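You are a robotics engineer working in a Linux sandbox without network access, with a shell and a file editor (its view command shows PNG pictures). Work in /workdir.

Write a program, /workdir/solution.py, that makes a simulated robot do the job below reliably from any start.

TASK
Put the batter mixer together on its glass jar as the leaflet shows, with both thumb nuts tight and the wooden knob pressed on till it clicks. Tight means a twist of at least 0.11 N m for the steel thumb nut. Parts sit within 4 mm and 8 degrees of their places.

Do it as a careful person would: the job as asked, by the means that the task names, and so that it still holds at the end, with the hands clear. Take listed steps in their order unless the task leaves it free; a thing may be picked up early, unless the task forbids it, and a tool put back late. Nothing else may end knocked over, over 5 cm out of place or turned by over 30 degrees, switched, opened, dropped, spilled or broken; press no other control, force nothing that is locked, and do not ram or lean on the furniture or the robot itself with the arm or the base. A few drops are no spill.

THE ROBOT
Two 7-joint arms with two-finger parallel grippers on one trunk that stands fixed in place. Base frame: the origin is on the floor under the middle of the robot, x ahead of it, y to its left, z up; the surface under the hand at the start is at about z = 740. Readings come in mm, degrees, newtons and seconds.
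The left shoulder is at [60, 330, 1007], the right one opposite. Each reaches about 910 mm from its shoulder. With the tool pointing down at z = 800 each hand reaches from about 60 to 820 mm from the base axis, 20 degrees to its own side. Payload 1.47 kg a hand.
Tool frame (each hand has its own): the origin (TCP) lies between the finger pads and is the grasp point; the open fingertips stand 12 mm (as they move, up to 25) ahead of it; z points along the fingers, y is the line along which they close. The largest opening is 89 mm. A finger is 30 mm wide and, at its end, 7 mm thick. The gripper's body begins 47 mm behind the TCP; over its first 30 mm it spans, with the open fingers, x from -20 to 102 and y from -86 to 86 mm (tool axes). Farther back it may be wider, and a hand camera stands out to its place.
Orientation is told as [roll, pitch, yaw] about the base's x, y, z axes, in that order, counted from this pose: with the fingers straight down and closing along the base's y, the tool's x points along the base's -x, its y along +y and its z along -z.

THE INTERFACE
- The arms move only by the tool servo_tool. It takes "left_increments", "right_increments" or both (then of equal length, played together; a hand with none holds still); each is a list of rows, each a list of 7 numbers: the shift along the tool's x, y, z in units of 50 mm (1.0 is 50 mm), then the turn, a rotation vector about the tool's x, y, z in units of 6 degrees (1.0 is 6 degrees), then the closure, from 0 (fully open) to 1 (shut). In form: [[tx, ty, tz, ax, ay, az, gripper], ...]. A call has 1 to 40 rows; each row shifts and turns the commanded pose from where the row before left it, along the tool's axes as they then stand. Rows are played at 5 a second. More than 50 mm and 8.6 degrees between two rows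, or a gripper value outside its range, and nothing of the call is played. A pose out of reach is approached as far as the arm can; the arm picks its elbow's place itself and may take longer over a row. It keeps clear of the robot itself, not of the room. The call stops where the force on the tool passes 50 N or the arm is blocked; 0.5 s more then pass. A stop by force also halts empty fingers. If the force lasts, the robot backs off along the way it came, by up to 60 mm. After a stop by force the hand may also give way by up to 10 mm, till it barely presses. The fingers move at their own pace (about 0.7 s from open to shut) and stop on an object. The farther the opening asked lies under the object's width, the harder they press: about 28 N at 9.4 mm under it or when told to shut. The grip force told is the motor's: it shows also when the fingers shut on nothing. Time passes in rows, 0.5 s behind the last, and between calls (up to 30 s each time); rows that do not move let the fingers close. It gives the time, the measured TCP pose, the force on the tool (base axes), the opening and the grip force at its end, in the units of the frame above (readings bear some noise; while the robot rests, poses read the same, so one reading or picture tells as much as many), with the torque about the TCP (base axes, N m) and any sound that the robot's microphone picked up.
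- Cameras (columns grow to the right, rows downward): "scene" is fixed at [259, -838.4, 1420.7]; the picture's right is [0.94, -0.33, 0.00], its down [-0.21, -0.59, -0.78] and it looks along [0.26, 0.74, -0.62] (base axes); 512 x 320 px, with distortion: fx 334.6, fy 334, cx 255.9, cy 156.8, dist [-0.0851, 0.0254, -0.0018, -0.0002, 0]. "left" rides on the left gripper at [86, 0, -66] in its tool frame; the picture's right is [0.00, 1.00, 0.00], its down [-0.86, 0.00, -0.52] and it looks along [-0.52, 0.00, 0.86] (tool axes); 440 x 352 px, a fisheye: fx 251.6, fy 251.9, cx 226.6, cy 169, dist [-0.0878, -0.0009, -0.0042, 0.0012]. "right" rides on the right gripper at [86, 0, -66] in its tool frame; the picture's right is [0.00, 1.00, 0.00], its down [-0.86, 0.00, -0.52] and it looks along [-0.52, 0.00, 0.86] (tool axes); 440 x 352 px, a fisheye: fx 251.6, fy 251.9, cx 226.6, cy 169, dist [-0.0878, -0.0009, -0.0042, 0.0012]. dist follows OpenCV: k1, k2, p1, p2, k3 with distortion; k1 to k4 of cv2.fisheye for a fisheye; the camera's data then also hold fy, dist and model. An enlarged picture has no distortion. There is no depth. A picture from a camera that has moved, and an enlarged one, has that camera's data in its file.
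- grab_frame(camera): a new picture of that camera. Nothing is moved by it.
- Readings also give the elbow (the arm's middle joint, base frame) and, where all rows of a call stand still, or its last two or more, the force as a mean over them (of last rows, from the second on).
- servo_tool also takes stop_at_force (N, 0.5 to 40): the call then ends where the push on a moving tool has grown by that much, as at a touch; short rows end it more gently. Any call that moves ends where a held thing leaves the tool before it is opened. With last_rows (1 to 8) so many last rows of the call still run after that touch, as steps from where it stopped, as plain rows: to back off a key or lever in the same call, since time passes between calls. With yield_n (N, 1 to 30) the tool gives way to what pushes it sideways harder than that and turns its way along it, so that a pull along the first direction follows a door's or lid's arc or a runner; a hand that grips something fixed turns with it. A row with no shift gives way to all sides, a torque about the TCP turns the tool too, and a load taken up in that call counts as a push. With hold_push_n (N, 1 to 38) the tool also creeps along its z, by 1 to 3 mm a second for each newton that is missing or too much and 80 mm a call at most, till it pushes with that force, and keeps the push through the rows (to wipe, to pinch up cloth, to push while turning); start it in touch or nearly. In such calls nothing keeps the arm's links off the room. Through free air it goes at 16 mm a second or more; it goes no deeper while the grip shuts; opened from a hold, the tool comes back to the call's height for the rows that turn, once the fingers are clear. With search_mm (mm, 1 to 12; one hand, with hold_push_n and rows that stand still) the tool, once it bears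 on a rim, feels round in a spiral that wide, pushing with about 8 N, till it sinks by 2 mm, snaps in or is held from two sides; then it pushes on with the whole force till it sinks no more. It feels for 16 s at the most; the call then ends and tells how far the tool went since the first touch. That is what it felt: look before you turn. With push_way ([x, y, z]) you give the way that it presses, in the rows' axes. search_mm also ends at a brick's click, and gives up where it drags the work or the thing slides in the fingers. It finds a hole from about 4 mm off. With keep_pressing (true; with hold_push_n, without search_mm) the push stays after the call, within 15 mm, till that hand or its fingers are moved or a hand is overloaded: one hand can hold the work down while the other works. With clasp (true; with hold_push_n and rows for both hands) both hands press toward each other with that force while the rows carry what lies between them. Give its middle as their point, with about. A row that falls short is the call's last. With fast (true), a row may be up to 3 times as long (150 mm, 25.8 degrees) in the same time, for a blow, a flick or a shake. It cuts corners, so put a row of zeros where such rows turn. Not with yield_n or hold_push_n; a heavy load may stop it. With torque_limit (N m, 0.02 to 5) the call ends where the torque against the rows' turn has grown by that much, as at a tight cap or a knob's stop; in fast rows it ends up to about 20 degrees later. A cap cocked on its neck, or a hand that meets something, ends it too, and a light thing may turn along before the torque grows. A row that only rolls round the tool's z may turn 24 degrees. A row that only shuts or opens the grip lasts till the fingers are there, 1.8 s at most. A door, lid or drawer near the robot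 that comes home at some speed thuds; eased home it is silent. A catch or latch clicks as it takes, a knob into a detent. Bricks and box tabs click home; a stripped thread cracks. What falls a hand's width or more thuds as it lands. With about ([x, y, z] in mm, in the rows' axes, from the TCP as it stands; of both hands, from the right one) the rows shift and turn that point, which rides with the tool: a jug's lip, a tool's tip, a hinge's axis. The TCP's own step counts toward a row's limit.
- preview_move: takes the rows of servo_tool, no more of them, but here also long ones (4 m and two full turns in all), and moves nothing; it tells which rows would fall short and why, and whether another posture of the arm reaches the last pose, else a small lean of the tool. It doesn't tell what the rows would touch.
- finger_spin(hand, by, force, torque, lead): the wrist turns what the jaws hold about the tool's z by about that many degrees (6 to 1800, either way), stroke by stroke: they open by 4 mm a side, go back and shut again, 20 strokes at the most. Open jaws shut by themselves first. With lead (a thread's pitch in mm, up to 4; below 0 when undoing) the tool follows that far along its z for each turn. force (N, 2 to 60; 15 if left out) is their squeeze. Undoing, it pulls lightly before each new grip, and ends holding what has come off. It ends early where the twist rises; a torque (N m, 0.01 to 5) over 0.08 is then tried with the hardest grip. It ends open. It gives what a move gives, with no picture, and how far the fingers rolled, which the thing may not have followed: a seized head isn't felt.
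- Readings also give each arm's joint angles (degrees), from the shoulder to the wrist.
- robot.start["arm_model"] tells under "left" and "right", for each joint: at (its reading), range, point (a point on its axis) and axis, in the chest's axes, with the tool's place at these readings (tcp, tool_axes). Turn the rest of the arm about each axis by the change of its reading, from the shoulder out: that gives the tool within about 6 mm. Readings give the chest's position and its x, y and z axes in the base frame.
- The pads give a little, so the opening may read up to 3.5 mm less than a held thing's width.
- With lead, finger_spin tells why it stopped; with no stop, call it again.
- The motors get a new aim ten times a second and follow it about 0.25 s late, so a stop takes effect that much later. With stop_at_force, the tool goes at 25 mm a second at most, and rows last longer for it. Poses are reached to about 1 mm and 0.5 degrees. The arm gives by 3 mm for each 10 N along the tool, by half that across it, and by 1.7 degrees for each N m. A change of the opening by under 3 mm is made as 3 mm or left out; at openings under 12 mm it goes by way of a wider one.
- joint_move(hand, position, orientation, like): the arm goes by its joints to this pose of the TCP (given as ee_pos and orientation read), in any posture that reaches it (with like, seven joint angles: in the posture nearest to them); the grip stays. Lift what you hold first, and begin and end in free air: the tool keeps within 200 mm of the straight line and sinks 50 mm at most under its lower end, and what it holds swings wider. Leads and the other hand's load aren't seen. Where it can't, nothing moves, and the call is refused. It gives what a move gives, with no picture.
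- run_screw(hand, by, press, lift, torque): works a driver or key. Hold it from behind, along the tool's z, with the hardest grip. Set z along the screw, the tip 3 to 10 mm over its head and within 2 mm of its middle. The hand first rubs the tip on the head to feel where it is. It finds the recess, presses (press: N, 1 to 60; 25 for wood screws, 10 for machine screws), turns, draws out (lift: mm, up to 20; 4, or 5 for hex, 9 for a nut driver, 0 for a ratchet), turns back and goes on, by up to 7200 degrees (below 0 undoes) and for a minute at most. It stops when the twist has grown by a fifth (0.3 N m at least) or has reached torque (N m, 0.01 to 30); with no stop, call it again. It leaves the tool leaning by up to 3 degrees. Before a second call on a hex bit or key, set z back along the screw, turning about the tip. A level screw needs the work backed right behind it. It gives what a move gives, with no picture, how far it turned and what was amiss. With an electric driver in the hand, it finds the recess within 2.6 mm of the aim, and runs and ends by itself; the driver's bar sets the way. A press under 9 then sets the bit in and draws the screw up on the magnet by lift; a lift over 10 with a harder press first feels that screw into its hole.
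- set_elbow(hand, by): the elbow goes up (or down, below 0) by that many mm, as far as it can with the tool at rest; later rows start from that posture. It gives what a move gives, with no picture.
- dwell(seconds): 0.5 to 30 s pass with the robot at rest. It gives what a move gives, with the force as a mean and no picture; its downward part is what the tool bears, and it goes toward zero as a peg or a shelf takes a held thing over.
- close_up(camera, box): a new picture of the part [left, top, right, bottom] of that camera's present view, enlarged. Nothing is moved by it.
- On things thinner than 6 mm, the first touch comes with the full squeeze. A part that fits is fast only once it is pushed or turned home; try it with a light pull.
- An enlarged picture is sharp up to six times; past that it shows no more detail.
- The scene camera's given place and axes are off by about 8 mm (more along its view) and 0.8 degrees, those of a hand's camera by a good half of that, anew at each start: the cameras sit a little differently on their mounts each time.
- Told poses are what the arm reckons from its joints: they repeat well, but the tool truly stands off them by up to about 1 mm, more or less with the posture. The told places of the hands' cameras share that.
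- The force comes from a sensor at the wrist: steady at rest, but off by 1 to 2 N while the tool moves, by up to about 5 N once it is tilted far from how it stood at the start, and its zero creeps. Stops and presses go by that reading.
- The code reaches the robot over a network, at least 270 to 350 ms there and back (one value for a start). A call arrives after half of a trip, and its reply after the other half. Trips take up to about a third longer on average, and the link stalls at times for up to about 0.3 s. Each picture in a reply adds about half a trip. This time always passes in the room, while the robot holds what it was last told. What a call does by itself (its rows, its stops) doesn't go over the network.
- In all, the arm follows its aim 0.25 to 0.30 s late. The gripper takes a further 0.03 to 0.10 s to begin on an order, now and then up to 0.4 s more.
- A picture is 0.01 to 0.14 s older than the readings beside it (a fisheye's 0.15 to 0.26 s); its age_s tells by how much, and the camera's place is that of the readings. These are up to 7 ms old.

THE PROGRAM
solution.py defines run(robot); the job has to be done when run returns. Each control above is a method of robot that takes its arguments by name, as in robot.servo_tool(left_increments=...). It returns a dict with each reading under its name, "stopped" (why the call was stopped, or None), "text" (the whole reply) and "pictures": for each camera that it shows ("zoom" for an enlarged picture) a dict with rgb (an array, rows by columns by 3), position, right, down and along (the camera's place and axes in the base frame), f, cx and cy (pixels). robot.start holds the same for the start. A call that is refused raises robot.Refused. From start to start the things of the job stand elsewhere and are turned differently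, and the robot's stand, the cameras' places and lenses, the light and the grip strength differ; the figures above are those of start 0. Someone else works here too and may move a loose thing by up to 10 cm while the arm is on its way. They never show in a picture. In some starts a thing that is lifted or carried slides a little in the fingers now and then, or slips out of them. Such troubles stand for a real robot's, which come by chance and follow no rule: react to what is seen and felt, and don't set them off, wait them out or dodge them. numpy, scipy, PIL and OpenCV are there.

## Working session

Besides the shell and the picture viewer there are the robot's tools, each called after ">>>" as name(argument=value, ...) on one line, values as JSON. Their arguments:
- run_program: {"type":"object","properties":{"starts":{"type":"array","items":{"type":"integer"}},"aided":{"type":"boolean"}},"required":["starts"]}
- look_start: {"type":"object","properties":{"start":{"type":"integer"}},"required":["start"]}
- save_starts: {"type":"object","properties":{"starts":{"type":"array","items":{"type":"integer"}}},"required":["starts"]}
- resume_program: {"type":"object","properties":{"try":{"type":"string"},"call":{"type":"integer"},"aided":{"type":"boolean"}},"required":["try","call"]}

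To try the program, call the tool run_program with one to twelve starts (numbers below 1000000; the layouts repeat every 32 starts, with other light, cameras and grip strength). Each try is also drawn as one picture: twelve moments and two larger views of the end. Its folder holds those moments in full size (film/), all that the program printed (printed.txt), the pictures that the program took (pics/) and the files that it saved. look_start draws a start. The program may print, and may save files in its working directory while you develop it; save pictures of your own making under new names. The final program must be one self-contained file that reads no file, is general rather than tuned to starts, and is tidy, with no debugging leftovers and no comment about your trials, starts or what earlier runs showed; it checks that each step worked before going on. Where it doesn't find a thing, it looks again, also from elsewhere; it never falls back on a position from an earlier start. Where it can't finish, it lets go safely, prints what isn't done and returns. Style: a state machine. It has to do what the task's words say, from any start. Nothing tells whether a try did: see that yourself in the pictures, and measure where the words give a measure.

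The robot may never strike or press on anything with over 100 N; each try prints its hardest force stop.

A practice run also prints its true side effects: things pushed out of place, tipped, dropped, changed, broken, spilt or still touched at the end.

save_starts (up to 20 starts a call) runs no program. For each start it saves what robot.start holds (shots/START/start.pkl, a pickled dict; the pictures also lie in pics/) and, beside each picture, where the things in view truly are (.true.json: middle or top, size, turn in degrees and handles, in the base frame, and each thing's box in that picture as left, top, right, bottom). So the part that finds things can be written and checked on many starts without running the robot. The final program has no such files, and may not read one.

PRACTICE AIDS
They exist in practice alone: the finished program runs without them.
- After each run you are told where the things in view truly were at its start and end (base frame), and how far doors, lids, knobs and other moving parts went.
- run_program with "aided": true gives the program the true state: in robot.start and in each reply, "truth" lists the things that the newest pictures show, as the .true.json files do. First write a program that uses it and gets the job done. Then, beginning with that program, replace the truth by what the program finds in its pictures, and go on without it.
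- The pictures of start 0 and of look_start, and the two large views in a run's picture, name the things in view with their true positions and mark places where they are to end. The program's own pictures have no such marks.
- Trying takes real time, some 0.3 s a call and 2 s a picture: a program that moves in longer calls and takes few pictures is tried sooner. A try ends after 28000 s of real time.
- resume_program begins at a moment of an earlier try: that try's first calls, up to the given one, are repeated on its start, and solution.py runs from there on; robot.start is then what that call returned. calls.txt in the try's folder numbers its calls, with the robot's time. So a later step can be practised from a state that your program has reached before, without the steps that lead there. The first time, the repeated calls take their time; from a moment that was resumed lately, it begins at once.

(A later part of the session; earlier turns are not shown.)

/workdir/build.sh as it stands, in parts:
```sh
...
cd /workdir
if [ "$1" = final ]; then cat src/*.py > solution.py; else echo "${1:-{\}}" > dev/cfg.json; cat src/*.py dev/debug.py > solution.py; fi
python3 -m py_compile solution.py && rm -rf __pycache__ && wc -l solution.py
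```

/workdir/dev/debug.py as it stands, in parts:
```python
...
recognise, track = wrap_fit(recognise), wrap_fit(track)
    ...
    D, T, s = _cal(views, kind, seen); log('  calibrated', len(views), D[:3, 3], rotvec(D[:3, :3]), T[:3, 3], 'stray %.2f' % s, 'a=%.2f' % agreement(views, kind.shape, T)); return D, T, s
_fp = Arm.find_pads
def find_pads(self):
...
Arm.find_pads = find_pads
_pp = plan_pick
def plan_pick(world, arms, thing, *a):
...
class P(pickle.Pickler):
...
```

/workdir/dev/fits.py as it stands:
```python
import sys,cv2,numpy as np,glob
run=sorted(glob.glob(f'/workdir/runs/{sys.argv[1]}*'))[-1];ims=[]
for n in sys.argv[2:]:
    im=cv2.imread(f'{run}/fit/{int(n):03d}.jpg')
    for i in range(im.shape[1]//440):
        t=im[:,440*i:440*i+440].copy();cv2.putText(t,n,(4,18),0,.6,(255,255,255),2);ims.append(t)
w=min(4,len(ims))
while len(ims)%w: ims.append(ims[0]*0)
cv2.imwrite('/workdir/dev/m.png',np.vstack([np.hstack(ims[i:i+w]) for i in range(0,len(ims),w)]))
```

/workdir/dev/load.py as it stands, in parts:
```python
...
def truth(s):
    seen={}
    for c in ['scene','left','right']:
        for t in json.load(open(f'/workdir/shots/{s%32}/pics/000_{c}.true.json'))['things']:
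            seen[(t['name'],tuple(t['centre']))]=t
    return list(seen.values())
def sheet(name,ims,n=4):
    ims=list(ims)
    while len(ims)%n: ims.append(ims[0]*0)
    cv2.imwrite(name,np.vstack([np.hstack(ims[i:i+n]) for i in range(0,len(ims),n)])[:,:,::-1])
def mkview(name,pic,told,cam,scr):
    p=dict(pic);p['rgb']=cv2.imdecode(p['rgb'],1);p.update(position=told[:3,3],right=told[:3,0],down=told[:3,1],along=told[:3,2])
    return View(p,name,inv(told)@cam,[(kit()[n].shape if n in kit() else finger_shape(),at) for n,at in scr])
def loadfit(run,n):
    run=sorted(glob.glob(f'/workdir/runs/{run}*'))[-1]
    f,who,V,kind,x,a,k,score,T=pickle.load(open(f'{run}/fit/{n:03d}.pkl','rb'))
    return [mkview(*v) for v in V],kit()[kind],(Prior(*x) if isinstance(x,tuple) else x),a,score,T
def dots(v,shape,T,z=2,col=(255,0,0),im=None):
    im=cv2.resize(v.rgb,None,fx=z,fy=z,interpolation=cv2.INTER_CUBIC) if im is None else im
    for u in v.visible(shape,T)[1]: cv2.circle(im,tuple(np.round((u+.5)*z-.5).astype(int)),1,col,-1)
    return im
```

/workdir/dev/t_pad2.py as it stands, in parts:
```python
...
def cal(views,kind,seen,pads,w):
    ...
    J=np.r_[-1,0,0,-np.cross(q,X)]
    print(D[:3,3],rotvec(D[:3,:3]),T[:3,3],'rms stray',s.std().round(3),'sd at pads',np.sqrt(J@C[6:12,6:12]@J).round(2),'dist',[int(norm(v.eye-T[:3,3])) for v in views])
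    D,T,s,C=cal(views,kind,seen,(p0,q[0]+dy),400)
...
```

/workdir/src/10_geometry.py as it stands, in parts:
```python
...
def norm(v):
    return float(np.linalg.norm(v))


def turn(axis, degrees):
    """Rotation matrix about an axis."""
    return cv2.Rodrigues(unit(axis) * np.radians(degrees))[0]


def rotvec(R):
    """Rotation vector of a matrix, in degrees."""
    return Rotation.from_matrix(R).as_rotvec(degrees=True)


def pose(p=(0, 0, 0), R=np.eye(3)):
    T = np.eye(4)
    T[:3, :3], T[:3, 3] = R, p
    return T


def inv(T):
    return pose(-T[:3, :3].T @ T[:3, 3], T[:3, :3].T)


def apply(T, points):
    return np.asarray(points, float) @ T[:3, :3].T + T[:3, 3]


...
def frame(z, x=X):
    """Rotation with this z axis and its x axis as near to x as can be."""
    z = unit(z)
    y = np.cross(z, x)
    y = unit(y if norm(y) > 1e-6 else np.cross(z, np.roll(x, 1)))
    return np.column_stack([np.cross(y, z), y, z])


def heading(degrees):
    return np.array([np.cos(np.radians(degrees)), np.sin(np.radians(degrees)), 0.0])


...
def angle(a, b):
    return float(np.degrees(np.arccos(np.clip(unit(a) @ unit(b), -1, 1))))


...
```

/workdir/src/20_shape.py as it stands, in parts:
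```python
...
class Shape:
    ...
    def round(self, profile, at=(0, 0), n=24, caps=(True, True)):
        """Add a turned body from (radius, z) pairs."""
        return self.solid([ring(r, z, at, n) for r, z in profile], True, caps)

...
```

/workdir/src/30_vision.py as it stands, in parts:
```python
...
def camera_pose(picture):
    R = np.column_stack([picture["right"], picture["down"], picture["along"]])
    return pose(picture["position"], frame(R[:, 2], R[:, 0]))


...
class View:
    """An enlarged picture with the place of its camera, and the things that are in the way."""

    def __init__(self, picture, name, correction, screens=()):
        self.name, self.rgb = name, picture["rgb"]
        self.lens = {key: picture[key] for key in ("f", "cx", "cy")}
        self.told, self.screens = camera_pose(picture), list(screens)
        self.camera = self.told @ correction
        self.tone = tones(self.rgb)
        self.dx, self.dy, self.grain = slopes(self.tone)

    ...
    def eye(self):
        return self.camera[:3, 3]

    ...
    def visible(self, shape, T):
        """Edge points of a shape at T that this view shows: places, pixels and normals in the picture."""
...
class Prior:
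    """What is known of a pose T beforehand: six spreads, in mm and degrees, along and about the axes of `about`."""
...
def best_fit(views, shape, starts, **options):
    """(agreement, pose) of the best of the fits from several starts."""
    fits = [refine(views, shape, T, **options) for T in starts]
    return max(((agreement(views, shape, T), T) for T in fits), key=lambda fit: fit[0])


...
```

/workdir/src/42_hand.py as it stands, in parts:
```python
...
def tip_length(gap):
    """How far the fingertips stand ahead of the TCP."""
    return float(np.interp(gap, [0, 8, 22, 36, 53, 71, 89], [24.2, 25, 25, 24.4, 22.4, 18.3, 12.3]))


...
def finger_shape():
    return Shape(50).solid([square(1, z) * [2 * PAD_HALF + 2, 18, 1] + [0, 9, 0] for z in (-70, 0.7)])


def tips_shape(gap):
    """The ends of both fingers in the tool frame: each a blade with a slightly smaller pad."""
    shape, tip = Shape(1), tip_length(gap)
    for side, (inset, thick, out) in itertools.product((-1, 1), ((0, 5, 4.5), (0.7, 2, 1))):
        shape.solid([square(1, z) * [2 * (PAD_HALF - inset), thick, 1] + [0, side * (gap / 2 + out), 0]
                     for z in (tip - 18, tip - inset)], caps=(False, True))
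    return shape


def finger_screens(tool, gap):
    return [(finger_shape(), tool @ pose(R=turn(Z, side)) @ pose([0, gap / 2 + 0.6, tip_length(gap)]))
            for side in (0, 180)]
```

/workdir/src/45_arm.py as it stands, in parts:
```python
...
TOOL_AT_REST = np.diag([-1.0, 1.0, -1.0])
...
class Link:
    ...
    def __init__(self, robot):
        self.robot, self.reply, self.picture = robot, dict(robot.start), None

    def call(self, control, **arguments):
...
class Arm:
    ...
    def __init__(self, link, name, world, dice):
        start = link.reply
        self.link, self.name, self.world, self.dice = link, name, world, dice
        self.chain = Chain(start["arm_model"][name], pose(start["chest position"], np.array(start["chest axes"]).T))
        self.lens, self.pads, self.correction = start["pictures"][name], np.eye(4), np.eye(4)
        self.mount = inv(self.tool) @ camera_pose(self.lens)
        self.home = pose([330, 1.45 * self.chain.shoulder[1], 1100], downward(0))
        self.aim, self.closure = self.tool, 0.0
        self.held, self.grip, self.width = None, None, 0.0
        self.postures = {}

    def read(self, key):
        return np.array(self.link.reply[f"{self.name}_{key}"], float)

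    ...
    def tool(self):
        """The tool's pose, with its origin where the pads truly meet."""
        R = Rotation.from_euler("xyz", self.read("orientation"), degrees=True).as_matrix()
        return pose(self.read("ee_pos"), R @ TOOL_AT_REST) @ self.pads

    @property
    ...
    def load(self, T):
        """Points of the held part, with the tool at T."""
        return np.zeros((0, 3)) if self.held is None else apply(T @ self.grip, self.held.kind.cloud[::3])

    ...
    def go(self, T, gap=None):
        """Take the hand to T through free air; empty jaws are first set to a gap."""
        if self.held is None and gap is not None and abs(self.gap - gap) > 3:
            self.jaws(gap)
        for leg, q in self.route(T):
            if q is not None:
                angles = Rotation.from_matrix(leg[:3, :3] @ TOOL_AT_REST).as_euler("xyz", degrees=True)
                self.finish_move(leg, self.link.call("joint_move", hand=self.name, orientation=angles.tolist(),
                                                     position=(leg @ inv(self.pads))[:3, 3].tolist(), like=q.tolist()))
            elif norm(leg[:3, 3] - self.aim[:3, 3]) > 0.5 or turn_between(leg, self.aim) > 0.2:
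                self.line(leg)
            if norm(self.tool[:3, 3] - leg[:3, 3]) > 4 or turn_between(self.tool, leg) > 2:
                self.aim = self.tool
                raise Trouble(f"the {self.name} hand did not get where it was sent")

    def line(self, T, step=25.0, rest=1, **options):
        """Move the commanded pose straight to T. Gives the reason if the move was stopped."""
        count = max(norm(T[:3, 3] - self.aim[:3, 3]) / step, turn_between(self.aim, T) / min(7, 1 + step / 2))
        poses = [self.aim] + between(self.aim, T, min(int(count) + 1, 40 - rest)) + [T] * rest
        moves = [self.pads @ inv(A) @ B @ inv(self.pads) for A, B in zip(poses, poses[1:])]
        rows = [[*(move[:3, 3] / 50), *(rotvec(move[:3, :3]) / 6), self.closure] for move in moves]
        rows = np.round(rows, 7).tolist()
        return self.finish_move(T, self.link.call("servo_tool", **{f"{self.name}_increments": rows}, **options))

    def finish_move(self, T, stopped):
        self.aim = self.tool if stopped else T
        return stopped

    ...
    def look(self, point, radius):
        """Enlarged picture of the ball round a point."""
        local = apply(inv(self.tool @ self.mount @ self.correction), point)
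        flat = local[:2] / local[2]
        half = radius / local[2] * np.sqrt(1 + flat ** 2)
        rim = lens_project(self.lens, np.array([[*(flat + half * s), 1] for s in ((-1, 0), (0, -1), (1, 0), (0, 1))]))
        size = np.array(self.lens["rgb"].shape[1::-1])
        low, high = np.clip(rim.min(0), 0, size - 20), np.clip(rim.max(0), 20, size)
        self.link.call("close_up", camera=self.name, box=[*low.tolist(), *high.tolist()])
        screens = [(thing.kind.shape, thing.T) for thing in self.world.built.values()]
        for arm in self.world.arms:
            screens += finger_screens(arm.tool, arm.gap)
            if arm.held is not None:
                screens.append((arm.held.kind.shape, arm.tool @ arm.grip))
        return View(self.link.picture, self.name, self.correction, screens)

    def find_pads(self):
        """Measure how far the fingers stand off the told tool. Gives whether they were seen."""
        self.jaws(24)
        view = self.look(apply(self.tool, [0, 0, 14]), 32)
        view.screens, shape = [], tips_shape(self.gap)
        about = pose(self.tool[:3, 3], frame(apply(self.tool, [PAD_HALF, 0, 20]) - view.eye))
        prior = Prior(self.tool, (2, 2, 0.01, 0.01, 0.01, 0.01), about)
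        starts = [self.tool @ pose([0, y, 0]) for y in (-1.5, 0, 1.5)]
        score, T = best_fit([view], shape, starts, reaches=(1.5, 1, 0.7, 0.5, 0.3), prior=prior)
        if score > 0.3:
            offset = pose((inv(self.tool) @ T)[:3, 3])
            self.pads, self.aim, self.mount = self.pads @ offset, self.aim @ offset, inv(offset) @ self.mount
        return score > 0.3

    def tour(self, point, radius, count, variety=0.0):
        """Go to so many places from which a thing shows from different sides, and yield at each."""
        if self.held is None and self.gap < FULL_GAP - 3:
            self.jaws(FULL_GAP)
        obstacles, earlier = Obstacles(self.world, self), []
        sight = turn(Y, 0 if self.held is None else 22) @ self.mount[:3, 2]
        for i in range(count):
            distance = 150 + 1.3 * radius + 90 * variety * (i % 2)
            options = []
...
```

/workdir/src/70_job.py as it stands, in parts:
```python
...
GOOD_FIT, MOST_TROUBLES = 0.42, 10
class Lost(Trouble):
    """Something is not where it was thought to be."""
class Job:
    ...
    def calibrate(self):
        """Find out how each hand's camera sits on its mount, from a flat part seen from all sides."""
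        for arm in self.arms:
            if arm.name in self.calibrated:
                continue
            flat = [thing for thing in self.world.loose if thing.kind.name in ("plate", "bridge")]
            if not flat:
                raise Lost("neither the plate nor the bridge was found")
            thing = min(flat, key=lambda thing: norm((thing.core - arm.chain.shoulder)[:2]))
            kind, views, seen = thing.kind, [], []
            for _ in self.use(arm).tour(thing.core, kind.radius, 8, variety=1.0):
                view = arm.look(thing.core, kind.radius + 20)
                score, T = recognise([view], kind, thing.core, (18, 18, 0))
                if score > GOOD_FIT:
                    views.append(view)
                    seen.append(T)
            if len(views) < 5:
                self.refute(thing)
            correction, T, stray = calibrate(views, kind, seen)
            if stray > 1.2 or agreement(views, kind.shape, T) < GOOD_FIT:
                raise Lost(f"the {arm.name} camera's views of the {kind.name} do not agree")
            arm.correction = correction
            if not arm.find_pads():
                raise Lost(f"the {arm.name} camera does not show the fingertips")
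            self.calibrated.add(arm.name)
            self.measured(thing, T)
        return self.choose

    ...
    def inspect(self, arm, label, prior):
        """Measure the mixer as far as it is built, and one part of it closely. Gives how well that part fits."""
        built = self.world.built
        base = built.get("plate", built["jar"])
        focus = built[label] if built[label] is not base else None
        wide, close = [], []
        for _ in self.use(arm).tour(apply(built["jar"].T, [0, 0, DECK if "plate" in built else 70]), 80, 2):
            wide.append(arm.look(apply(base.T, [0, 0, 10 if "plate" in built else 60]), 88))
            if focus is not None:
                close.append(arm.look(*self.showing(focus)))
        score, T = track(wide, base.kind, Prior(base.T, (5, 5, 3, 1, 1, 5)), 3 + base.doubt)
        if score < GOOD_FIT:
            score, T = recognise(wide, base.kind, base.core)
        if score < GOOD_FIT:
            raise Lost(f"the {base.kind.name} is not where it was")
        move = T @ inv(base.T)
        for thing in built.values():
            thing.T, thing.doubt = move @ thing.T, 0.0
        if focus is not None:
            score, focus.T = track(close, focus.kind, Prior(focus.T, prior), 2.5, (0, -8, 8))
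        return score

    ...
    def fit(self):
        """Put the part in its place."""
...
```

View /workdir/dev/m.png

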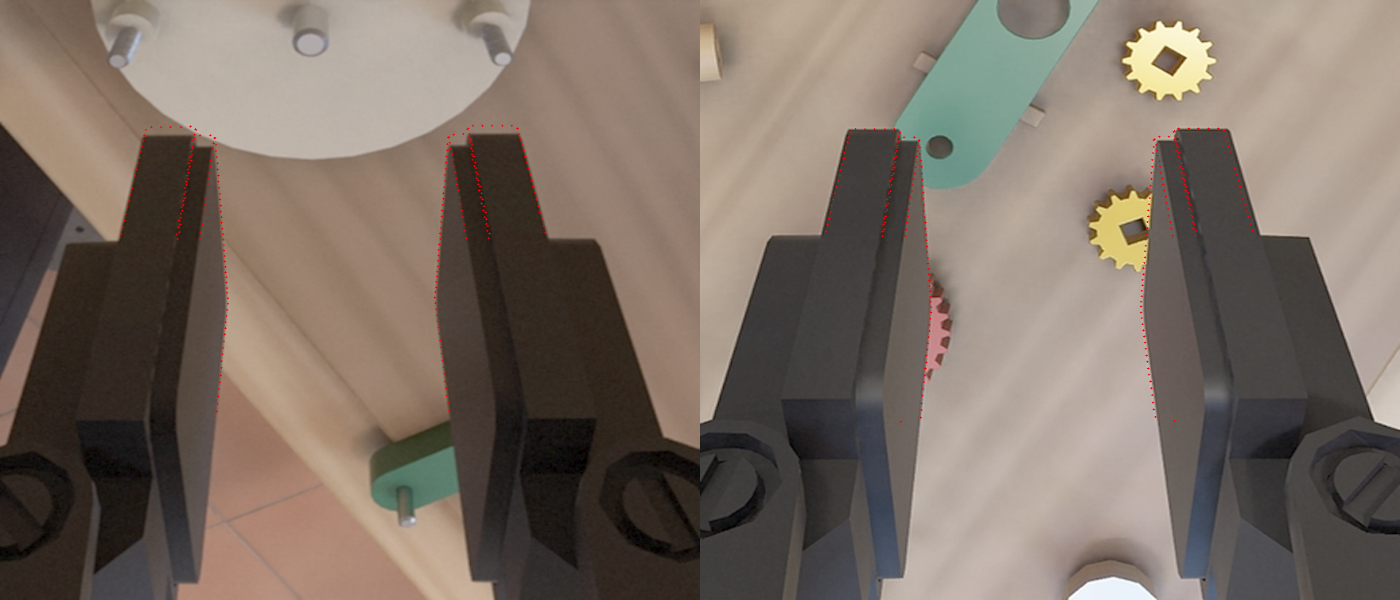

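```bash
cd /workdir && cat runs/011_start0/pics/074_zoom.json; echo; cat runs/011_start0/pics/099_zoom.json; echo; sed -n 50,58p runs/011_start0/calls.txt; cat > /tmp/a.py <<'E'
exec(open('/workdir/dev/load.py').read())
st=pickle.load(open('/workdir/shots/0/start.pkl','rb'))
for name in ('left','right'):
    print(st[name+'_ee_pos'],st[name+'_orientation'],inv(pose(st[name+'_ee_pos'],TOOL_AT_REST))@camera_pose(st['pictures'][name]))
E
python3 /tmp/a.py; grep -n "calibrate l" runs/011_start0/log.txt
```

```text
{"position": [512.7, 295.7, 1066.4], "right": [0.8674, -0.4975, -0.0006], "down": [-0.4671, -0.8149, 0.3433], "along": [-0.1713, -0.2975, -0.9392], "f": 717.3, "cx": 202.6, "cy": -2.2, "age_s": 0.186}
{"position": [571.3, -283.3, 1077.2], "right": [0.8647, 0.5023, -0.0052], "down": [0.5023, -0.8648, 0.0003], "along": [-0.0044, -0.0029, -1.0], "f": 739.0, "cx": 202.1, "cy": 17.7, "age_s": 0.215}
50 109.2 s servo_tool
51 109.5 s close_up
52 112.6 s servo_tool
53 113.0 s close_up
54 119.2 s servo_tool
55 119.6 s close_up
56 121.8 s servo_tool
57 122.2 s close_up
58 126.1 s servo_tool
[460.4, 47.1, 1003.9] [0.0, 0.0, 0.0] [[  0.    -0.86  -0.52  86.  ]
 [  1.     0.     0.    -1.6 ]
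 [  0.    -0.52   0.86 -65.6 ]
 [  0.     0.     0.     1.  ]]
[370.4, -277.9, 1119.2] [0.0, 0.0, 0.0] [[ -0.    -0.86  -0.52  87.3 ]
 [  1.    -0.     0.    -0.7 ]
 [ -0.    -0.52   0.86 -66.2 ]
 [  0.     0.     0.     1.  ]]
5:  fit1 calibrate l plate a=0.74 core [453.4  201.6  761.53] tilt 0.7 yaw 150.5
7:  fit2 calibrate l plate a=0.74 core [455.84 203.48 761.54] tilt 0.7 yaw 150.5
8:  fit3 calibrate l plate a=0.78 core [455.6  201.57 761.63] tilt 0.7 yaw 150.4
10:  fit4 calibrate l plate a=0.75 core [454.46 202.99 761.19] tilt 0.8 yaw 150.4
12:  fit5 calibrate l plate a=0.74 core [453.28 201.74 761.86] tilt 0.8 yaw 150.5
13:  fit6 calibrate l plate a=0.70 core [453.31 202.54 760.76] tilt 0.7 yaw 150.5
14:  fit7 calibrate l plate a=0.80 core [453.45 202.42 761.04] tilt 0.8 yaw 150.5
15:  fit8 calibrate l plate a=0.70 core [454.81 202.03 760.96] tilt 0.5 yaw 150.6
```

```bash
cd /workdir && cat > /tmp/a.py <<'E'
exec(open('/workdir/dev/load.py').read())
for n in (1,2,3,4,5,6,7,8,20,21,22,9,10,11,12,13,14,23,24,26):
    V,kind,x,a,sc,T=loadfit('010',n);v=V[0]
    f=[at for s,at in v.screens if s is finger_shape()]
    f=f[:2] if v.name=='left' else f[2:]
    gap=norm(f[0][:3,3]-f[1][:3,3])-1.2
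    tool=f[0]@pose([0,-gap/2-.6,-tip_length(gap)])
    M=inv(tool)@v.told
    print(n,v.name,M[:3,3],rotvec(frame([-.52,0,.86],[0,1,0]).T@M[:3,:3]))
for s in range(6):
    st=pickle.load(open(f'/workdir/shots/{s}/start.pkl','rb'))
    print(s,[(inv(pose(st[name+'_ee_pos'],TOOL_AT_REST))@camera_pose(st['pictures'][name]))[:3,3] for name in ('left','right')],st['left_orientation'])
E
python3 /tmp/a.py
```

```text
1 left [ 87.     1.46 -65.51] [-0.09  0.07  0.01]
2 left [ 85.22   1.25 -67.11] [-0.02  0.03  0.05]
3 left [ 84.55  -0.38 -65.99] [ 0.08 -0.09  0.04]
4 left [ 85.56  -1.93 -65.8 ] [ 0.11  0.01 -0.11]
5 left [ 86.63  -1.15 -65.01] [ 0.09  0.05 -0.  ]
6 left [ 87.82   0.16 -65.7 ] [0.09 0.12 0.03]
7 left [ 87.89  -0.55 -64.58] [0.05 0.09 0.05]
8 left [ 85.23   1.92 -65.95] [-0.05 -0.05 -0.03]
20 left [ 86.66   1.53 -66.  ] [-0.   -0.02  0.04]
21 left [ 86.79   1.46 -65.15] [-0.08  0.04  0.03]
22 left [ 85.85   0.76 -64.35] [ 0.02 -0.07 -0.02]
9 right [ 86.05   1.01 -66.2 ] [0.03 0.11 0.06]
10 right [ 86.71   0.45 -65.73] [ 0.05  0.06 -0.09]
11 right [ 87.45  -0.11 -66.08] [ 0.15  0.03 -0.09]
12 right [ 86.8   -0.95 -66.12] [ 0.03 -0.07  0.04]
13 right [ 86.04  -0.88 -66.54] [-0.05 -0.    0.01]
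14 right [ 85.4    0.36 -65.7 ] [-0.06 -0.07 -0.02]
23 right [ 85.72  -0.97 -66.72] [-0.08  0.    0.07]
24 right [ 86.23  -0.7  -66.47] [-0.06 -0.03 -0.  ]
26 right [ 86.18  -1.39 -66.05] [-0.03  0.01 -0.06]
0 [array([ 86. ,  -1.6, -65.6]), array([ 87.3,  -0.7, -66.2])] [0.0, 0.0, 0.0]
1 [array([ 87.5,   1.3, -65.4]), array([ 86. ,   0.5, -66.2])] [0.0, 0.0, -0.1]
2 [array([ 86.9,   1.1, -65.9]), array([ 85.7,   0.5, -66.1])] [0.1, 0.0, 0.2]
3 [array([ 86.2,   1.3, -65.8]), array([ 86.1,   0. , -65.6])] [0.0, 0.0, 0.0]
4 [array([ 88. ,   0.3, -65.7]), array([ 86.6,   1.2, -66.2])] [0.0, 0.0, 0.0]
5 [array([ 87.8,  -0.7, -65.7]), array([ 86.8,   0.3, -66.1])] [0.0, 0.0, 0.0]
```

```bash
cd /workdir && cat > /tmp/a.py <<'E'
src=open('/workdir/dev/t_pad2.py').read()
exec(src[:src.index('for rng')])
M0=pose([86,0,-66],frame([-.52,0,.86],[0,1,0]))
def tool_of(v):
    f=[at for s,at in v.screens if s is finger_shape()]
    f=f[:2] if v.name=='left' else f[2:]
    gap=norm(f[0][:3,3]-f[1][:3,3])-1.2
    return f[0]@pose([0,-gap/2-.6,-tip_length(gap)])
for rng in (range(1,9),range(9,17)):
  for mode in 'ABC':
    L=[loadfit('010',n) for n in rng];views=[l[0][0] for l in L];seen=[l[5] for l in L];kind=L[0][1]
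    for i,v in enumerate(views):
        t=tool_of(v);old=v.told
        if mode=='A': print('   ',v.told[:3,3]-(t@M0)[:3,3],rotvec(v.told[:3,:3]@(t@M0)[:3,:3].T),t[:3,3])
        if mode=='B': v.told=t@M0
        if mode=='C': v.told=pose(t[:3,3],v.told[:3,:3]@M0[:3,:3].T)@M0
        seen[i]=v.told@inv(old)@seen[i]
    D,T,s,C=cal(views,kind,seen,None,0)
    print(mode,D[:3,3],rotvec(D[:3,:3]),T[:3,3],'rms stray',s.std().round(3))
print([(t['name'],t['centre']) for t in truth(0) if 'plate' in t['name'] or 'bridge' in t['name']])
E
python3 /tmp/a.py
```

```text
    [ 1.07 -1.46 -0.3 ] [-0.07  0.09  0.02] [463.2 200.7 900.4]
    [ 0.41 -1.79 -0.19] [-0.02  0.02 -0.06] [381.9  71.8 930.2]
    [ 0.4  -1.45  0.01] [ 0.04  0.09 -0.08] [439.5 235.6 896.1]
    [ 0.44 -1.93 -0.19] [-0.05  0.11  0.09] [372.2 204.7 972.8]
    [ 0.41 -1.58  0.12] [-0.06  0.09 -0.03] [506.3 293.4 853.4]
    [ 0.78 -1.65 -0.34] [-0.13  0.06  0.04] [496.6 130.  972.5]
    [ 0.56 -2.35 -0.23] [-0.05  0.09 -0.05] [454.4 243.6 895. ]
    [ 1.29 -1.6  -0.2 ] [-0.01  0.07  0.01] [476.2 235.8 985.3]
A [-0.71 -2.97 -2.03] [-0.67  0.01  0.28] [454.18 202.27 757.24] rms stray 0.125
B [-0.78 -3.18 -2.44] [-0.64  0.05  0.28] [453.89 204.21 757.76] rms stray 0.1
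C [-0.7 -3.3 -2.3] [-0.68  0.02  0.27] [453.65 204.07 757.63] rms stray 0.135
    [-0.5  -0.88  0.2 ] [-0.12  0.04 -0.02] [ 575.8 -287.   892.9]
    [-0.45 -0.56  0.51] [-0.05  0.1   0.05] [ 569.2 -132.5  922. ]
    [-1.2  -0.82  0.06] [-0.1   0.12  0.09] [ 540.1 -300.5  888.9]
    [-1.17 -0.42  0.11] [-0.02  0.04 -0.07] [ 500.6 -241.5  963.9]
    [-0.89 -0.46  0.28] [-0.05  0.01 -0.  ] [ 571.8 -386.7  844.5]
    [-0.34 -0.62 -0.29] [ 0.03  0.09 -0.02] [ 642.3 -242.3  964.5]
    [-0.31 -0.14  0.25] [-0.    0.06 -0.07] [ 571.  -276.2  891.9]
    [-0.83 -0.18  0.73] [-0.06  0.08 -0.03] [ 591.7 -317.5  975.7]
A [-1.75  2.68 -3.59] [ 0.1  -0.    0.16] [ 569.45 -280.98  759.68] rms stray 0.123
B [-1.13  2.53 -4.06] [ 0.16 -0.13  0.06] [ 570.44 -280.15  759.87] rms stray 0.13
C [-1.49  2.33 -4.04] [ 0.1  -0.05  0.08] [ 570.25 -280.29  759.83] rms stray 0.131
[('cream gear plate', [454.0, 204.0, 775.0]), ('green bridge', [570.0, -280.0, 764.0])]
```

```bash
cd /workdir && python3 - <<'E'
import re
def sub(f,a,b,n=1):
    s=open(f).read(); assert a in s,(f,a); open(f,'w').write(s.replace(a,b,n))
def cut(f,a,b):
    s=open(f).read(); i=s.index(a); j=s.index(b,i); open(f,'w').write(s[:i]+s[j:])
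cut('src/42_hand.py','def tips_shape','def finger_screens')
f='src/45_arm.py'
cut(f,'    def find_pads','    def tour')
sub(f,'''        self.lens, self.pads, self.correction = start["pictures"][name], np.eye(4), np.eye(4)
''','''        self.lens, self.correction = start["pictures"][name], np.eye(4)
''')
sub(f,'''        """The tool's pose, with its origin where the pads truly meet."""\n''','')
sub(f,''' @ self.pads\n''','\n')
sub(f,'''                self.finish_move(leg, self.link.call("joint_move", hand=self.name, orientation=angles.tolist(),
                                                     position=(leg @ inv(self.pads))[:3, 3].tolist(), like=q.tolist()))''',
'''                self.finish_move(leg, self.link.call("joint_move", hand=self.name, position=leg[:3, 3].tolist(),
                                                     orientation=angles.tolist(), like=q.tolist()))''')
sub(f,'''moves = [self.pads @ inv(A) @ B @ inv(self.pads) for''','''moves = [inv(A) @ B for''')
sub(f,'View(self.link.picture, self.name, self.correction, screens)','View(self.link.picture, self.name, self.tool @ self.mount, self.correction, screens)')
f='src/30_vision.py'
sub(f,'''    def __init__(self, picture, name, correction, screens=()):''','''    def __init__(self, picture, name, told, correction, screens=()):''')
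sub(f,'self.told, self.screens = camera_pose(picture), list(screens)','self.told, self.screens = told, list(screens)')
sub('src/70_job.py','''            if not arm.find_pads():
                raise Lost(f"the {arm.name} camera does not show the fingertips")
''','')
cut('dev/debug.py','_fp = Arm','_pp = plan')
sub('dev/load.py','View(p,name,inv(told)@cam','View(p,name,told,inv(told)@cam')
f='src/70_job.py'
sub(f,'''        score, T = track(wide, base.kind, Prior(base.T, (5, 5, 3, 1, 1, 5)), 3 + base.doubt)
        if score < GOOD_FIT:
            score, T = recognise(wide, base.kind, base.core)
''','''        score, T = track(wide, base.kind, Prior(base.T, (5, 5, 2, 0.5, 0.5, 5)), 3)
        if score < 1.3 * GOOD_FIT or base.doubt:
            score, T = max((score, T), recognise(wide, base.kind, base.core, (14, 14, 3)), key=lambda fit: fit[0])
''')
E
./build.sh '{"stop":"plate","troubles":1}'
```

```text
1914 solution.py
```

>>> run_program(starts=[0])

```text
start 0: the program ran to its end; ended at 306 s after 141 calls; force stops 0; side effects: none; picture: runs/012_start0/film.png
truly, at the start (base frame, mm): wire beater middle [600.0, 112.0, 771.0], turned -89.0 degrees; wire beater middle [661.0, 49.0, 771.0], turned -81.0 degrees; cream gear plate middle [454.0, 204.0, 775.0], turned 150.0 degrees; small brass gear middle [629.0, -327.0, 758.0], turned 141.0 degrees; small brass gear middle [610.0, -276.0, 758.0], turned 177.0 degrees; large red gear middle [580.0, -392.0, 779.0], turned -116.0 degrees; green bridge middle [570.0, -280.0, 764.0], turned -90.0 degrees; green crank middle [396.0, 2.0, 767.0], turned -178.0 degrees; steel thumb nut middle [548.0, -495.0, 759.0], turned 65.0 degrees; steel thumb nut middle [684.0, -435.0, 759.0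], turned -1.0 degrees; wooden crank knob middle [488.0, -345.0, 764.0], turned 107.0 degrees; glass mixer jar middle [565.0, -80.0, 807.0], turned -90.0 degrees; oak parts board middle [545.0, -80.0, 754.0], turned -90.0 degrees
truly, at the end (base frame, mm): wire beater middle [547.0, -54.0, 823.0], turned -180.0 degrees; wire beater middle [661.0, 49.0, 771.0], turned -81.0 degrees; cream gear plate middle [454.0, 204.0, 775.0], turned 150.0 degrees; small brass gear middle [629.0, -327.0, 758.0], turned 141.0 degrees; small brass gear middle [610.0, -276.0, 758.0], turned 177.0 degrees; large red gear middle [580.0, -392.0, 779.0], turned -116.0 degrees; green bridge middle [570.0, -280.0, 764.0], turned -90.0 degrees; green crank middle [396.0, 2.0, 767.0], turned -178.0 degrees; steel thumb nut middle [548.0, -495.0, 759.0], turned 65.0 degrees; steel thumb nut middle [684.0, -435.0, 759.0], turned -1.0 degrees; wooden crank knob middle [488.0, -345.0, 764.0], turned 107.0 degrees; glass mixer jar middle [565.0, -80.0, 807.0], turned -90.0 degrees; oak parts board middle [545.0, -80.0, 754.0], turned -90.0 degrees; leaflet middle [904.0, -97.0, 873.0], turned -84.0 degrees
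beater 1: the beater stuck 2 mm over its place
```

```bash
cd /workdir && grep -v joint_move runs/012_start0/log.txt | cut -c1-200 | tail -38; python3 dev/fits.py 012 26 29 30
```

```text
  fit13 calibrate r bridge a=0.83 core [ 569.9  -281.83  759.29] tilt 1.3 yaw 90.0
  fit14 calibrate r bridge a=0.89 core [ 569.2  -283.75  764.05] tilt 0.5 yaw 90.0
  fit15 calibrate r bridge a=0.90 core [ 569.34 -280.13  758.86] tilt 0.5 yaw 90.3
  fit16 calibrate r bridge a=0.89 core [ 573.65 -283.16  761.7 ] tilt 0.3 yaw 90.0
  calibrated 8 [-0.79  3.   -3.  ] [-0.05 -0.07  0.18] [ 570.52 -280.28  759.58] stray 0.28 a=0.87
== #74 t=162 real=143 beater 1: choose
== #74 t=162 real=143 beater 1: find
  fit17 find l beater a=0.49 core [600.01 111.87 772.25] tilt 106.4 yaw 5.6
  fit18 find l stand a=0.55 core [654.85  89.93 764.3 ] tilt 0.2 yaw -0.6
  fit19 find l stand a=0.67 core [654.9  174.86 764.16] tilt 0.3 yaw 0.8
== #83 t=177 real=158 beater 1: plan
  plan left cost 3.6 gcost 0.0 tilt 14 side 1 pitch 120 g [-4.89  0.   42.18] room 11.9 0.6s
== #83 t=177 real=160 beater 1: pick
  fit20 take l beater a=0.47 core [600.05 112.36 772.17] tilt 106.1 yaw 2.7 d [ 0.05  0.49 -0.08] r [-0.63  0.26 -0.84]
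   #90 servo_tool left {'stop_at_force': 6} pos [618.3 111.9 782.5] F [ 0.4 -0.2 -0.5] M [ 0.04  0.1  -0.01] gap 52.8 stop=None []
  fit21 check_grip l beater a=0.39 core [600.9  112.18 817.21] tilt 106.3 yaw 1.9 d [0.22 0.01 0.22] r [0.03 0.21 0.14]
== #93 t=201 real=181 beater 1: hand_over
  fit22 check_grip l beater a=0.55 core [508.16  73.39 949.2 ] tilt 50.5 yaw -90.2 d [0.33 0.   0.36] r [-0.06  0.25 -0.21]
  fit23 take r beater a=0.50 core [508.87  73.62 949.61] tilt 50.5 yaw -89.9 d [0.71 0.23 0.41] r [0.08 0.09 0.38]
   #100 servo_tool right {'stop_at_force': 6} pos [509.3  24.6 998. ] F [ 1.  -1.6  0.9] M [0.04 0.1  0.13] gap 24.0 stop=None []
  fit24 check_grip r beater a=0.41 core [508.39  73.5  948.8 ] tilt 50.2 yaw -89.9 d [ 0.3   0.2  -0.23] r [-0.07  0.3   0.07]
== #105 t=229 real=216 beater 1: fit
  fit25 inspect r jar a=0.37 core [566.12 -80.13 763.96] tilt 1.0 yaw -89.1 d [-0.87 -1.88 -0.04] r [-0.92  0.43  0.94]
  fit26 inspect r jar a=0.66 core [565.44 -79.98 764.1 ] tilt 0.1 yaw -90.0
  fit27 check_grip r beater a=0.40 core [549.22 -54.32 937.38] tilt 0.1 yaw 89.9 d [-0.12  0.04  0.02] r [ 0.04 -0.21  0.05]
   #115 servo_tool right {'stop_at_force': 5} pos [549.3 -61.3 914.5] F [ 0.   0.3 -0.6] M [-0.05  0.    0.01] gap 6.0 stop=None []
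   #116 servo_tool right {'stop_at_force': 5} pos [549.8 -60.8 892. ] F [-0.3  0.3  0.5] M [-0.01  0.03  0.01] gap 6.0 stop=stopped in row 19 (right hand): the force on the tool changed by as much as 
!!  ['fit'] the beater stuck 2 mm over its place
== #117 t=262 real=268 beater 1: choose
== #117 t=262 real=268 beater 1: fit
  fit28 inspect r jar a=0.69 core [565.66 -80.04 764.09] tilt 0.1 yaw -90.0 d [ 0.06  0.22 -0.  ] r [ 0.03  0.03 -0.04]
  fit29 check_grip r beater a=0.40 core [550.14 -53.69 936.55] tilt 0.2 yaw 90.1 d [ 0.22 -0.04  0.03] r [0.06 0.07 0.04]
   #131 servo_tool right {'stop_at_force': 5} pos [549.7 -60.5 914.1] F [ 0.1  0.5 -0.4] M [-0.07  0.    0.01] gap 6.0 stop=None []
   #132 servo_tool right {'stop_at_force': 5} pos [550.2 -61.2 891.9] F [-0.1  0.   0.2] M [0.   0.03 0.01] gap 6.0 stop=stopped in row 19 (right hand): the force on the tool changed by as much as was
== #134 t=298 real=318 beater 1: check
  fit30 inspect r jar a=0.64 core [565.75 -80.07 764.08] tilt 0.1 yaw -90.1 d [ 0.03  0.1  -0.01] r [-0.01 -0.02 -0.06]
  fit31 inspect r beater a=0.25 core [550.29 -54.79 824.19] tilt 0.1 yaw -89.5 d [-0.03 -0.36  1.17] r [ 0.03 -0.02  0.75]
!!  ['check'] the beater does not sit right
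```

View /workdir/dev/m.png

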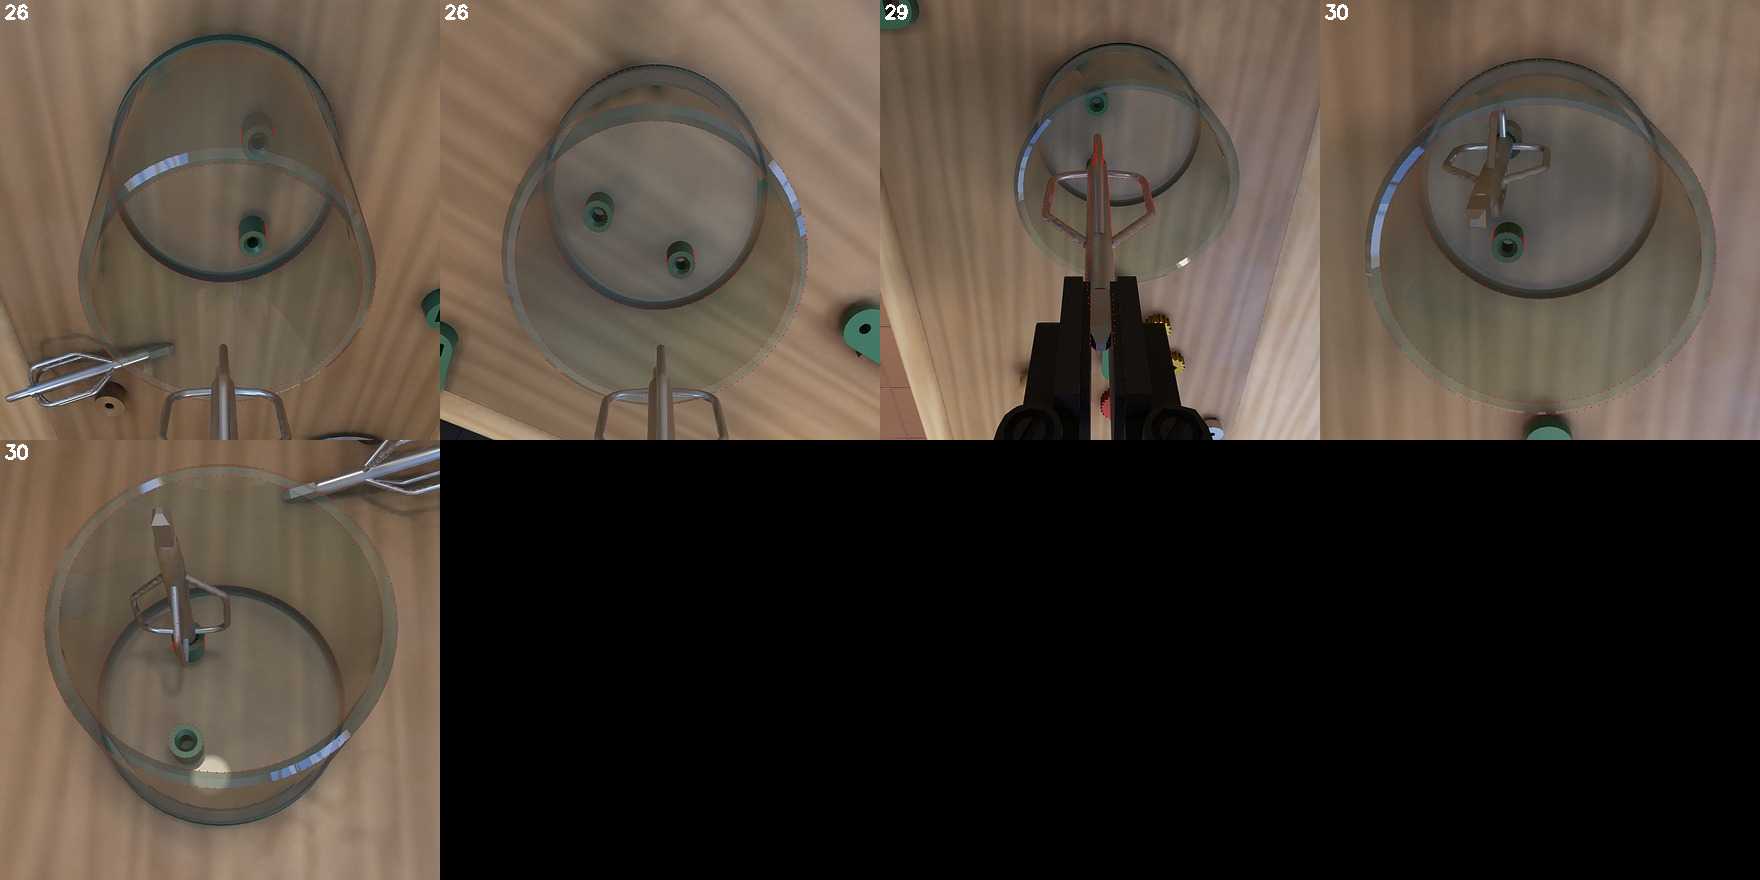

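```bash
cd /workdir && cat dev/cad.py | head -60; cat > /tmp/a.py <<'E'
exec(open('/workdir/dev/load.py').read())
ims=[]
for n in (17,22,23,24,31):
    V,kind,x,a,sc,T=loadfit('012',n)
    if n==31:
        starts=[x.T@pose(R=turn(heading(b),t)) for t in (1,2,3) for b in range(0,360,45)]
        sc,T=best_fit(V,kind.shape,starts,reaches=(1.5,1,.7,.5,.4),prior=Prior(x.T,(.5,.5,.5,3,3,10)));print(sc,T[:3,3],angle(T[:3,2],Z),apply(T,[0,0,63]))
    for v in V:
        im=dots(v,kind.shape,T,3);P=(v.visible(kind.shape,T)[1]*3);c=(P.min(0)+P.max(0))/2;r=int((P.max(0)-P.min(0)).max()*1.1)
        ims.append(cv2.resize(cv2.getRectSubPix(im,(r,r),tuple(map(float,c))),(640,640),interpolation=cv2.INTER_AREA))
sheet('dev/m.png',[ims[i] for i in (0,1,3,4,5,6)],3)
E
python3 /tmp/a.py
```

```text
exec(open('/workdir/dev/load.py').read())
from scipy.optimize import least_squares
def B_plate(p):
    s=Shape(2.5).solid([ring(p['R'],0,n=p['_n'],phase=p['ph']),ring(p['R'],6,n=p['_n'],phase=p['ph'])],True)
    for k in(-1,1):
        s.hole(ring(p['hr'],6,(k*p['hx'],p['hy']),24))
        s.round([(p['sr'],6),(p['sr'],p['sz'])],(k*p['px'],p['py']),caps=(False,True))
        s.round([(p['tr'],p['sz']),(p['tr'],p['tz']-p['tc']),(p['tr2'],p['tz'])],(k*p['px'],p['py']),16,caps=(False,True))
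    s.round([(p['cr'],6),(p['cr'],p['cz']-p['cc']),(p['cr2'],p['cz'])],(0,p['cy']),caps=(False,True))
    return s
P_plate=dict(R=63,_n=40,ph=0,hr=5,hx=26,hy=-15,sr=7.5,sz=20,px=50,py=10,tr=3,tz=46,tc=1.5,tr2=2,cr=5,cz=30,cc=1.5,cr2=3.5,cy=10)
def B_bridge(p):
    s=Shape(2).solid([slot(-p['L'],p['L'],p['W'],z) for z in(p['z0'],8)],True)
    for k in(-1,1): s.hole(ring(p['hr'],8,(k*p['hx'],0),24))
    return s.hole(ring(p['cr'],8,n=32))
P_bridge=dict(L=49,W=14,z0=0,hr=3.7,hx=50,cr=9.7)
def B_crank(p):
    s=Shape(1.5).solid([slot(-p['L'],p['L'],p['W'],z) for z in(0,p['H'])],True)
    s.hole(square(p['sq'],p['H'],(p['sx'],0)))
    return s.round([(p['r'],p['H']),(p['r'],p['z']-p['c']),(p['r2'],p['z'])],(p['px'],0),caps=(False,True))
P_crank=dict(L=24,W=11,H=12,sq=10.5,sx=-24,r=3,z=30,c=1.2,r2=2,px=24)
def B_brass(p):
    s=Shape(.8).solid([teeth(14,p['root'],p['tip'],p['rw'],p['tw'],z,p['ph']) for z in(p['z0'],12)],True)
    return s.hole(square(p['sq'],12))
P_brass=dict(root=9.6,tip=11.6,rw=2.4,tw=1.1,ph=7,sq=6.4,z0=0)
def B_red(p):
    s=Shape(1.2).solid([teeth(p['_n'],p['root'],p['tip'],p['rw'],p['tw'],z,p['ph']) for z in(p['z0'],12)],True)
    s.round([(p['hr'],12),(p['hr'],p['hz']-p['hc']),(p['hr2'],p['hz'])],n=32,caps=(False,True))
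    return s.solid([square(p['sq'],p['hz']),square(p['sq'],p['tz']-p['tc']),square(p['sq2'],p['tz'])],caps=(False,True))
P_red=dict(_n=30,root=21.8,tip=23.6,rw=2.6,tw=1.2,ph=1,z0=0,hr=8.5,hz=37,hc=1.5,hr2=7.5,sq=10,tz=54,tc=3,sq2=7)
def B_nut(p):
    s=Shape(1).solid([ring(p['R'],z,n=12,phase=p['_ph']) for z in(p['z0'],14)],True)
    return s.hole(ring(p['hr'],14,n=12,phase=p['_ph']))
P_nut=dict(R=13.5,_ph=0,z0=0,hr=3.9)
def B_knob(p):
    return Shape(1).round([(p['r0'],0),(p['r0'],p['z1']),(p['r1'],p['z2']),(p['r1'],p['z3']),(p['r2'],p['z4'])],n=32)
P_knob=dict(r0=8.63,z1=17.1,r1=12.47,z2=21.03,z3=30.1,r2=8.1,z4=36.02)
def B_beater(p):
    s=Shape(2).round([(p['r00'],0),(p['r0'],p['z0']),(p['r0'],p['z1'])],n=16,caps=(True,False))
    s.round([(p['r1'],p['z1']),(p['r1'],p['z2'])],n=16)
    s.solid([square(p['sq'],p['z2']),square(p['sq'],p['z3']),square(p['sq2'],p['z4'])],caps=(False,True))
    path=np.array([[3.5,0,p['w0']],[p['wa'],0,p['w1']],[p['wr'],0,p['w2']],[p['wr'],0,p['w3']],[3.5,0,p['w4']]])
    for k in range(4): s.wire(path@turn(Z,90*k).T,p['w'])
    return s
P_beater=dict(r00=1,r0=2.5,z0=2.4,z1=19.1,r1=4,z2=107.9,sq=6.1,z3=121.2,sq2=2.5,z4=126.1,w0=22,wa=17,w1=24,wr=21,w2=29,w3=62,w4=81,w=1.3)
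def B_jar(p):
    s=Shape(2)
    for k in(-1,1): s.round([(p['sr'],p['z0']),(p['sr'],p['sz'])],(k*p['sx'],p['sy']),caps=(False,True)).hole(ring(p['hr'],p['sz'],(k*p['sx'],p['sy']),24))
    s.hole(ring(p['R'],p['H'],n=64)).hole(ring(p['Ri'],p['H'],n=64)).hole(ring(p['Rb'],p['zb'],n=64))
    return s
P_jar=dict(sr=7.5,z0=5.1,sz=24.3,sx=26,sy=-15,hr=4.7,R=60,Ri=56,H=110,Rb=61,zb=5)
def draw(v,shape,T,col=(255,0,0),im=None):
    im=v.rgb.copy() if im is None else im
    for u in v.visible(shape,T)[1]: im[int(round(u[1])),int(round(u[0]))]=col
    return im
def fit(views,build,p,T,free=(),cal=False,reaches=(4,3,2,1.5,1,.7,.5,.4,.3,.3),wobble=True):
    """joint fit: pose, dims, camera correction; per view small shift with prior"""
    p=dict(p);D=inv(views[0].told)@views[0].camera;nv=len(views);W=np.zeros((nv,3))
    for it,reach in enumerate(reaches):
        s=build(p);fr=list(free) if reach<=1.5 else []
0.4935156755581163 [550.67 -54.5  760.5 ] 2.209983671553181 [548.25 -54.74 823.45]
```

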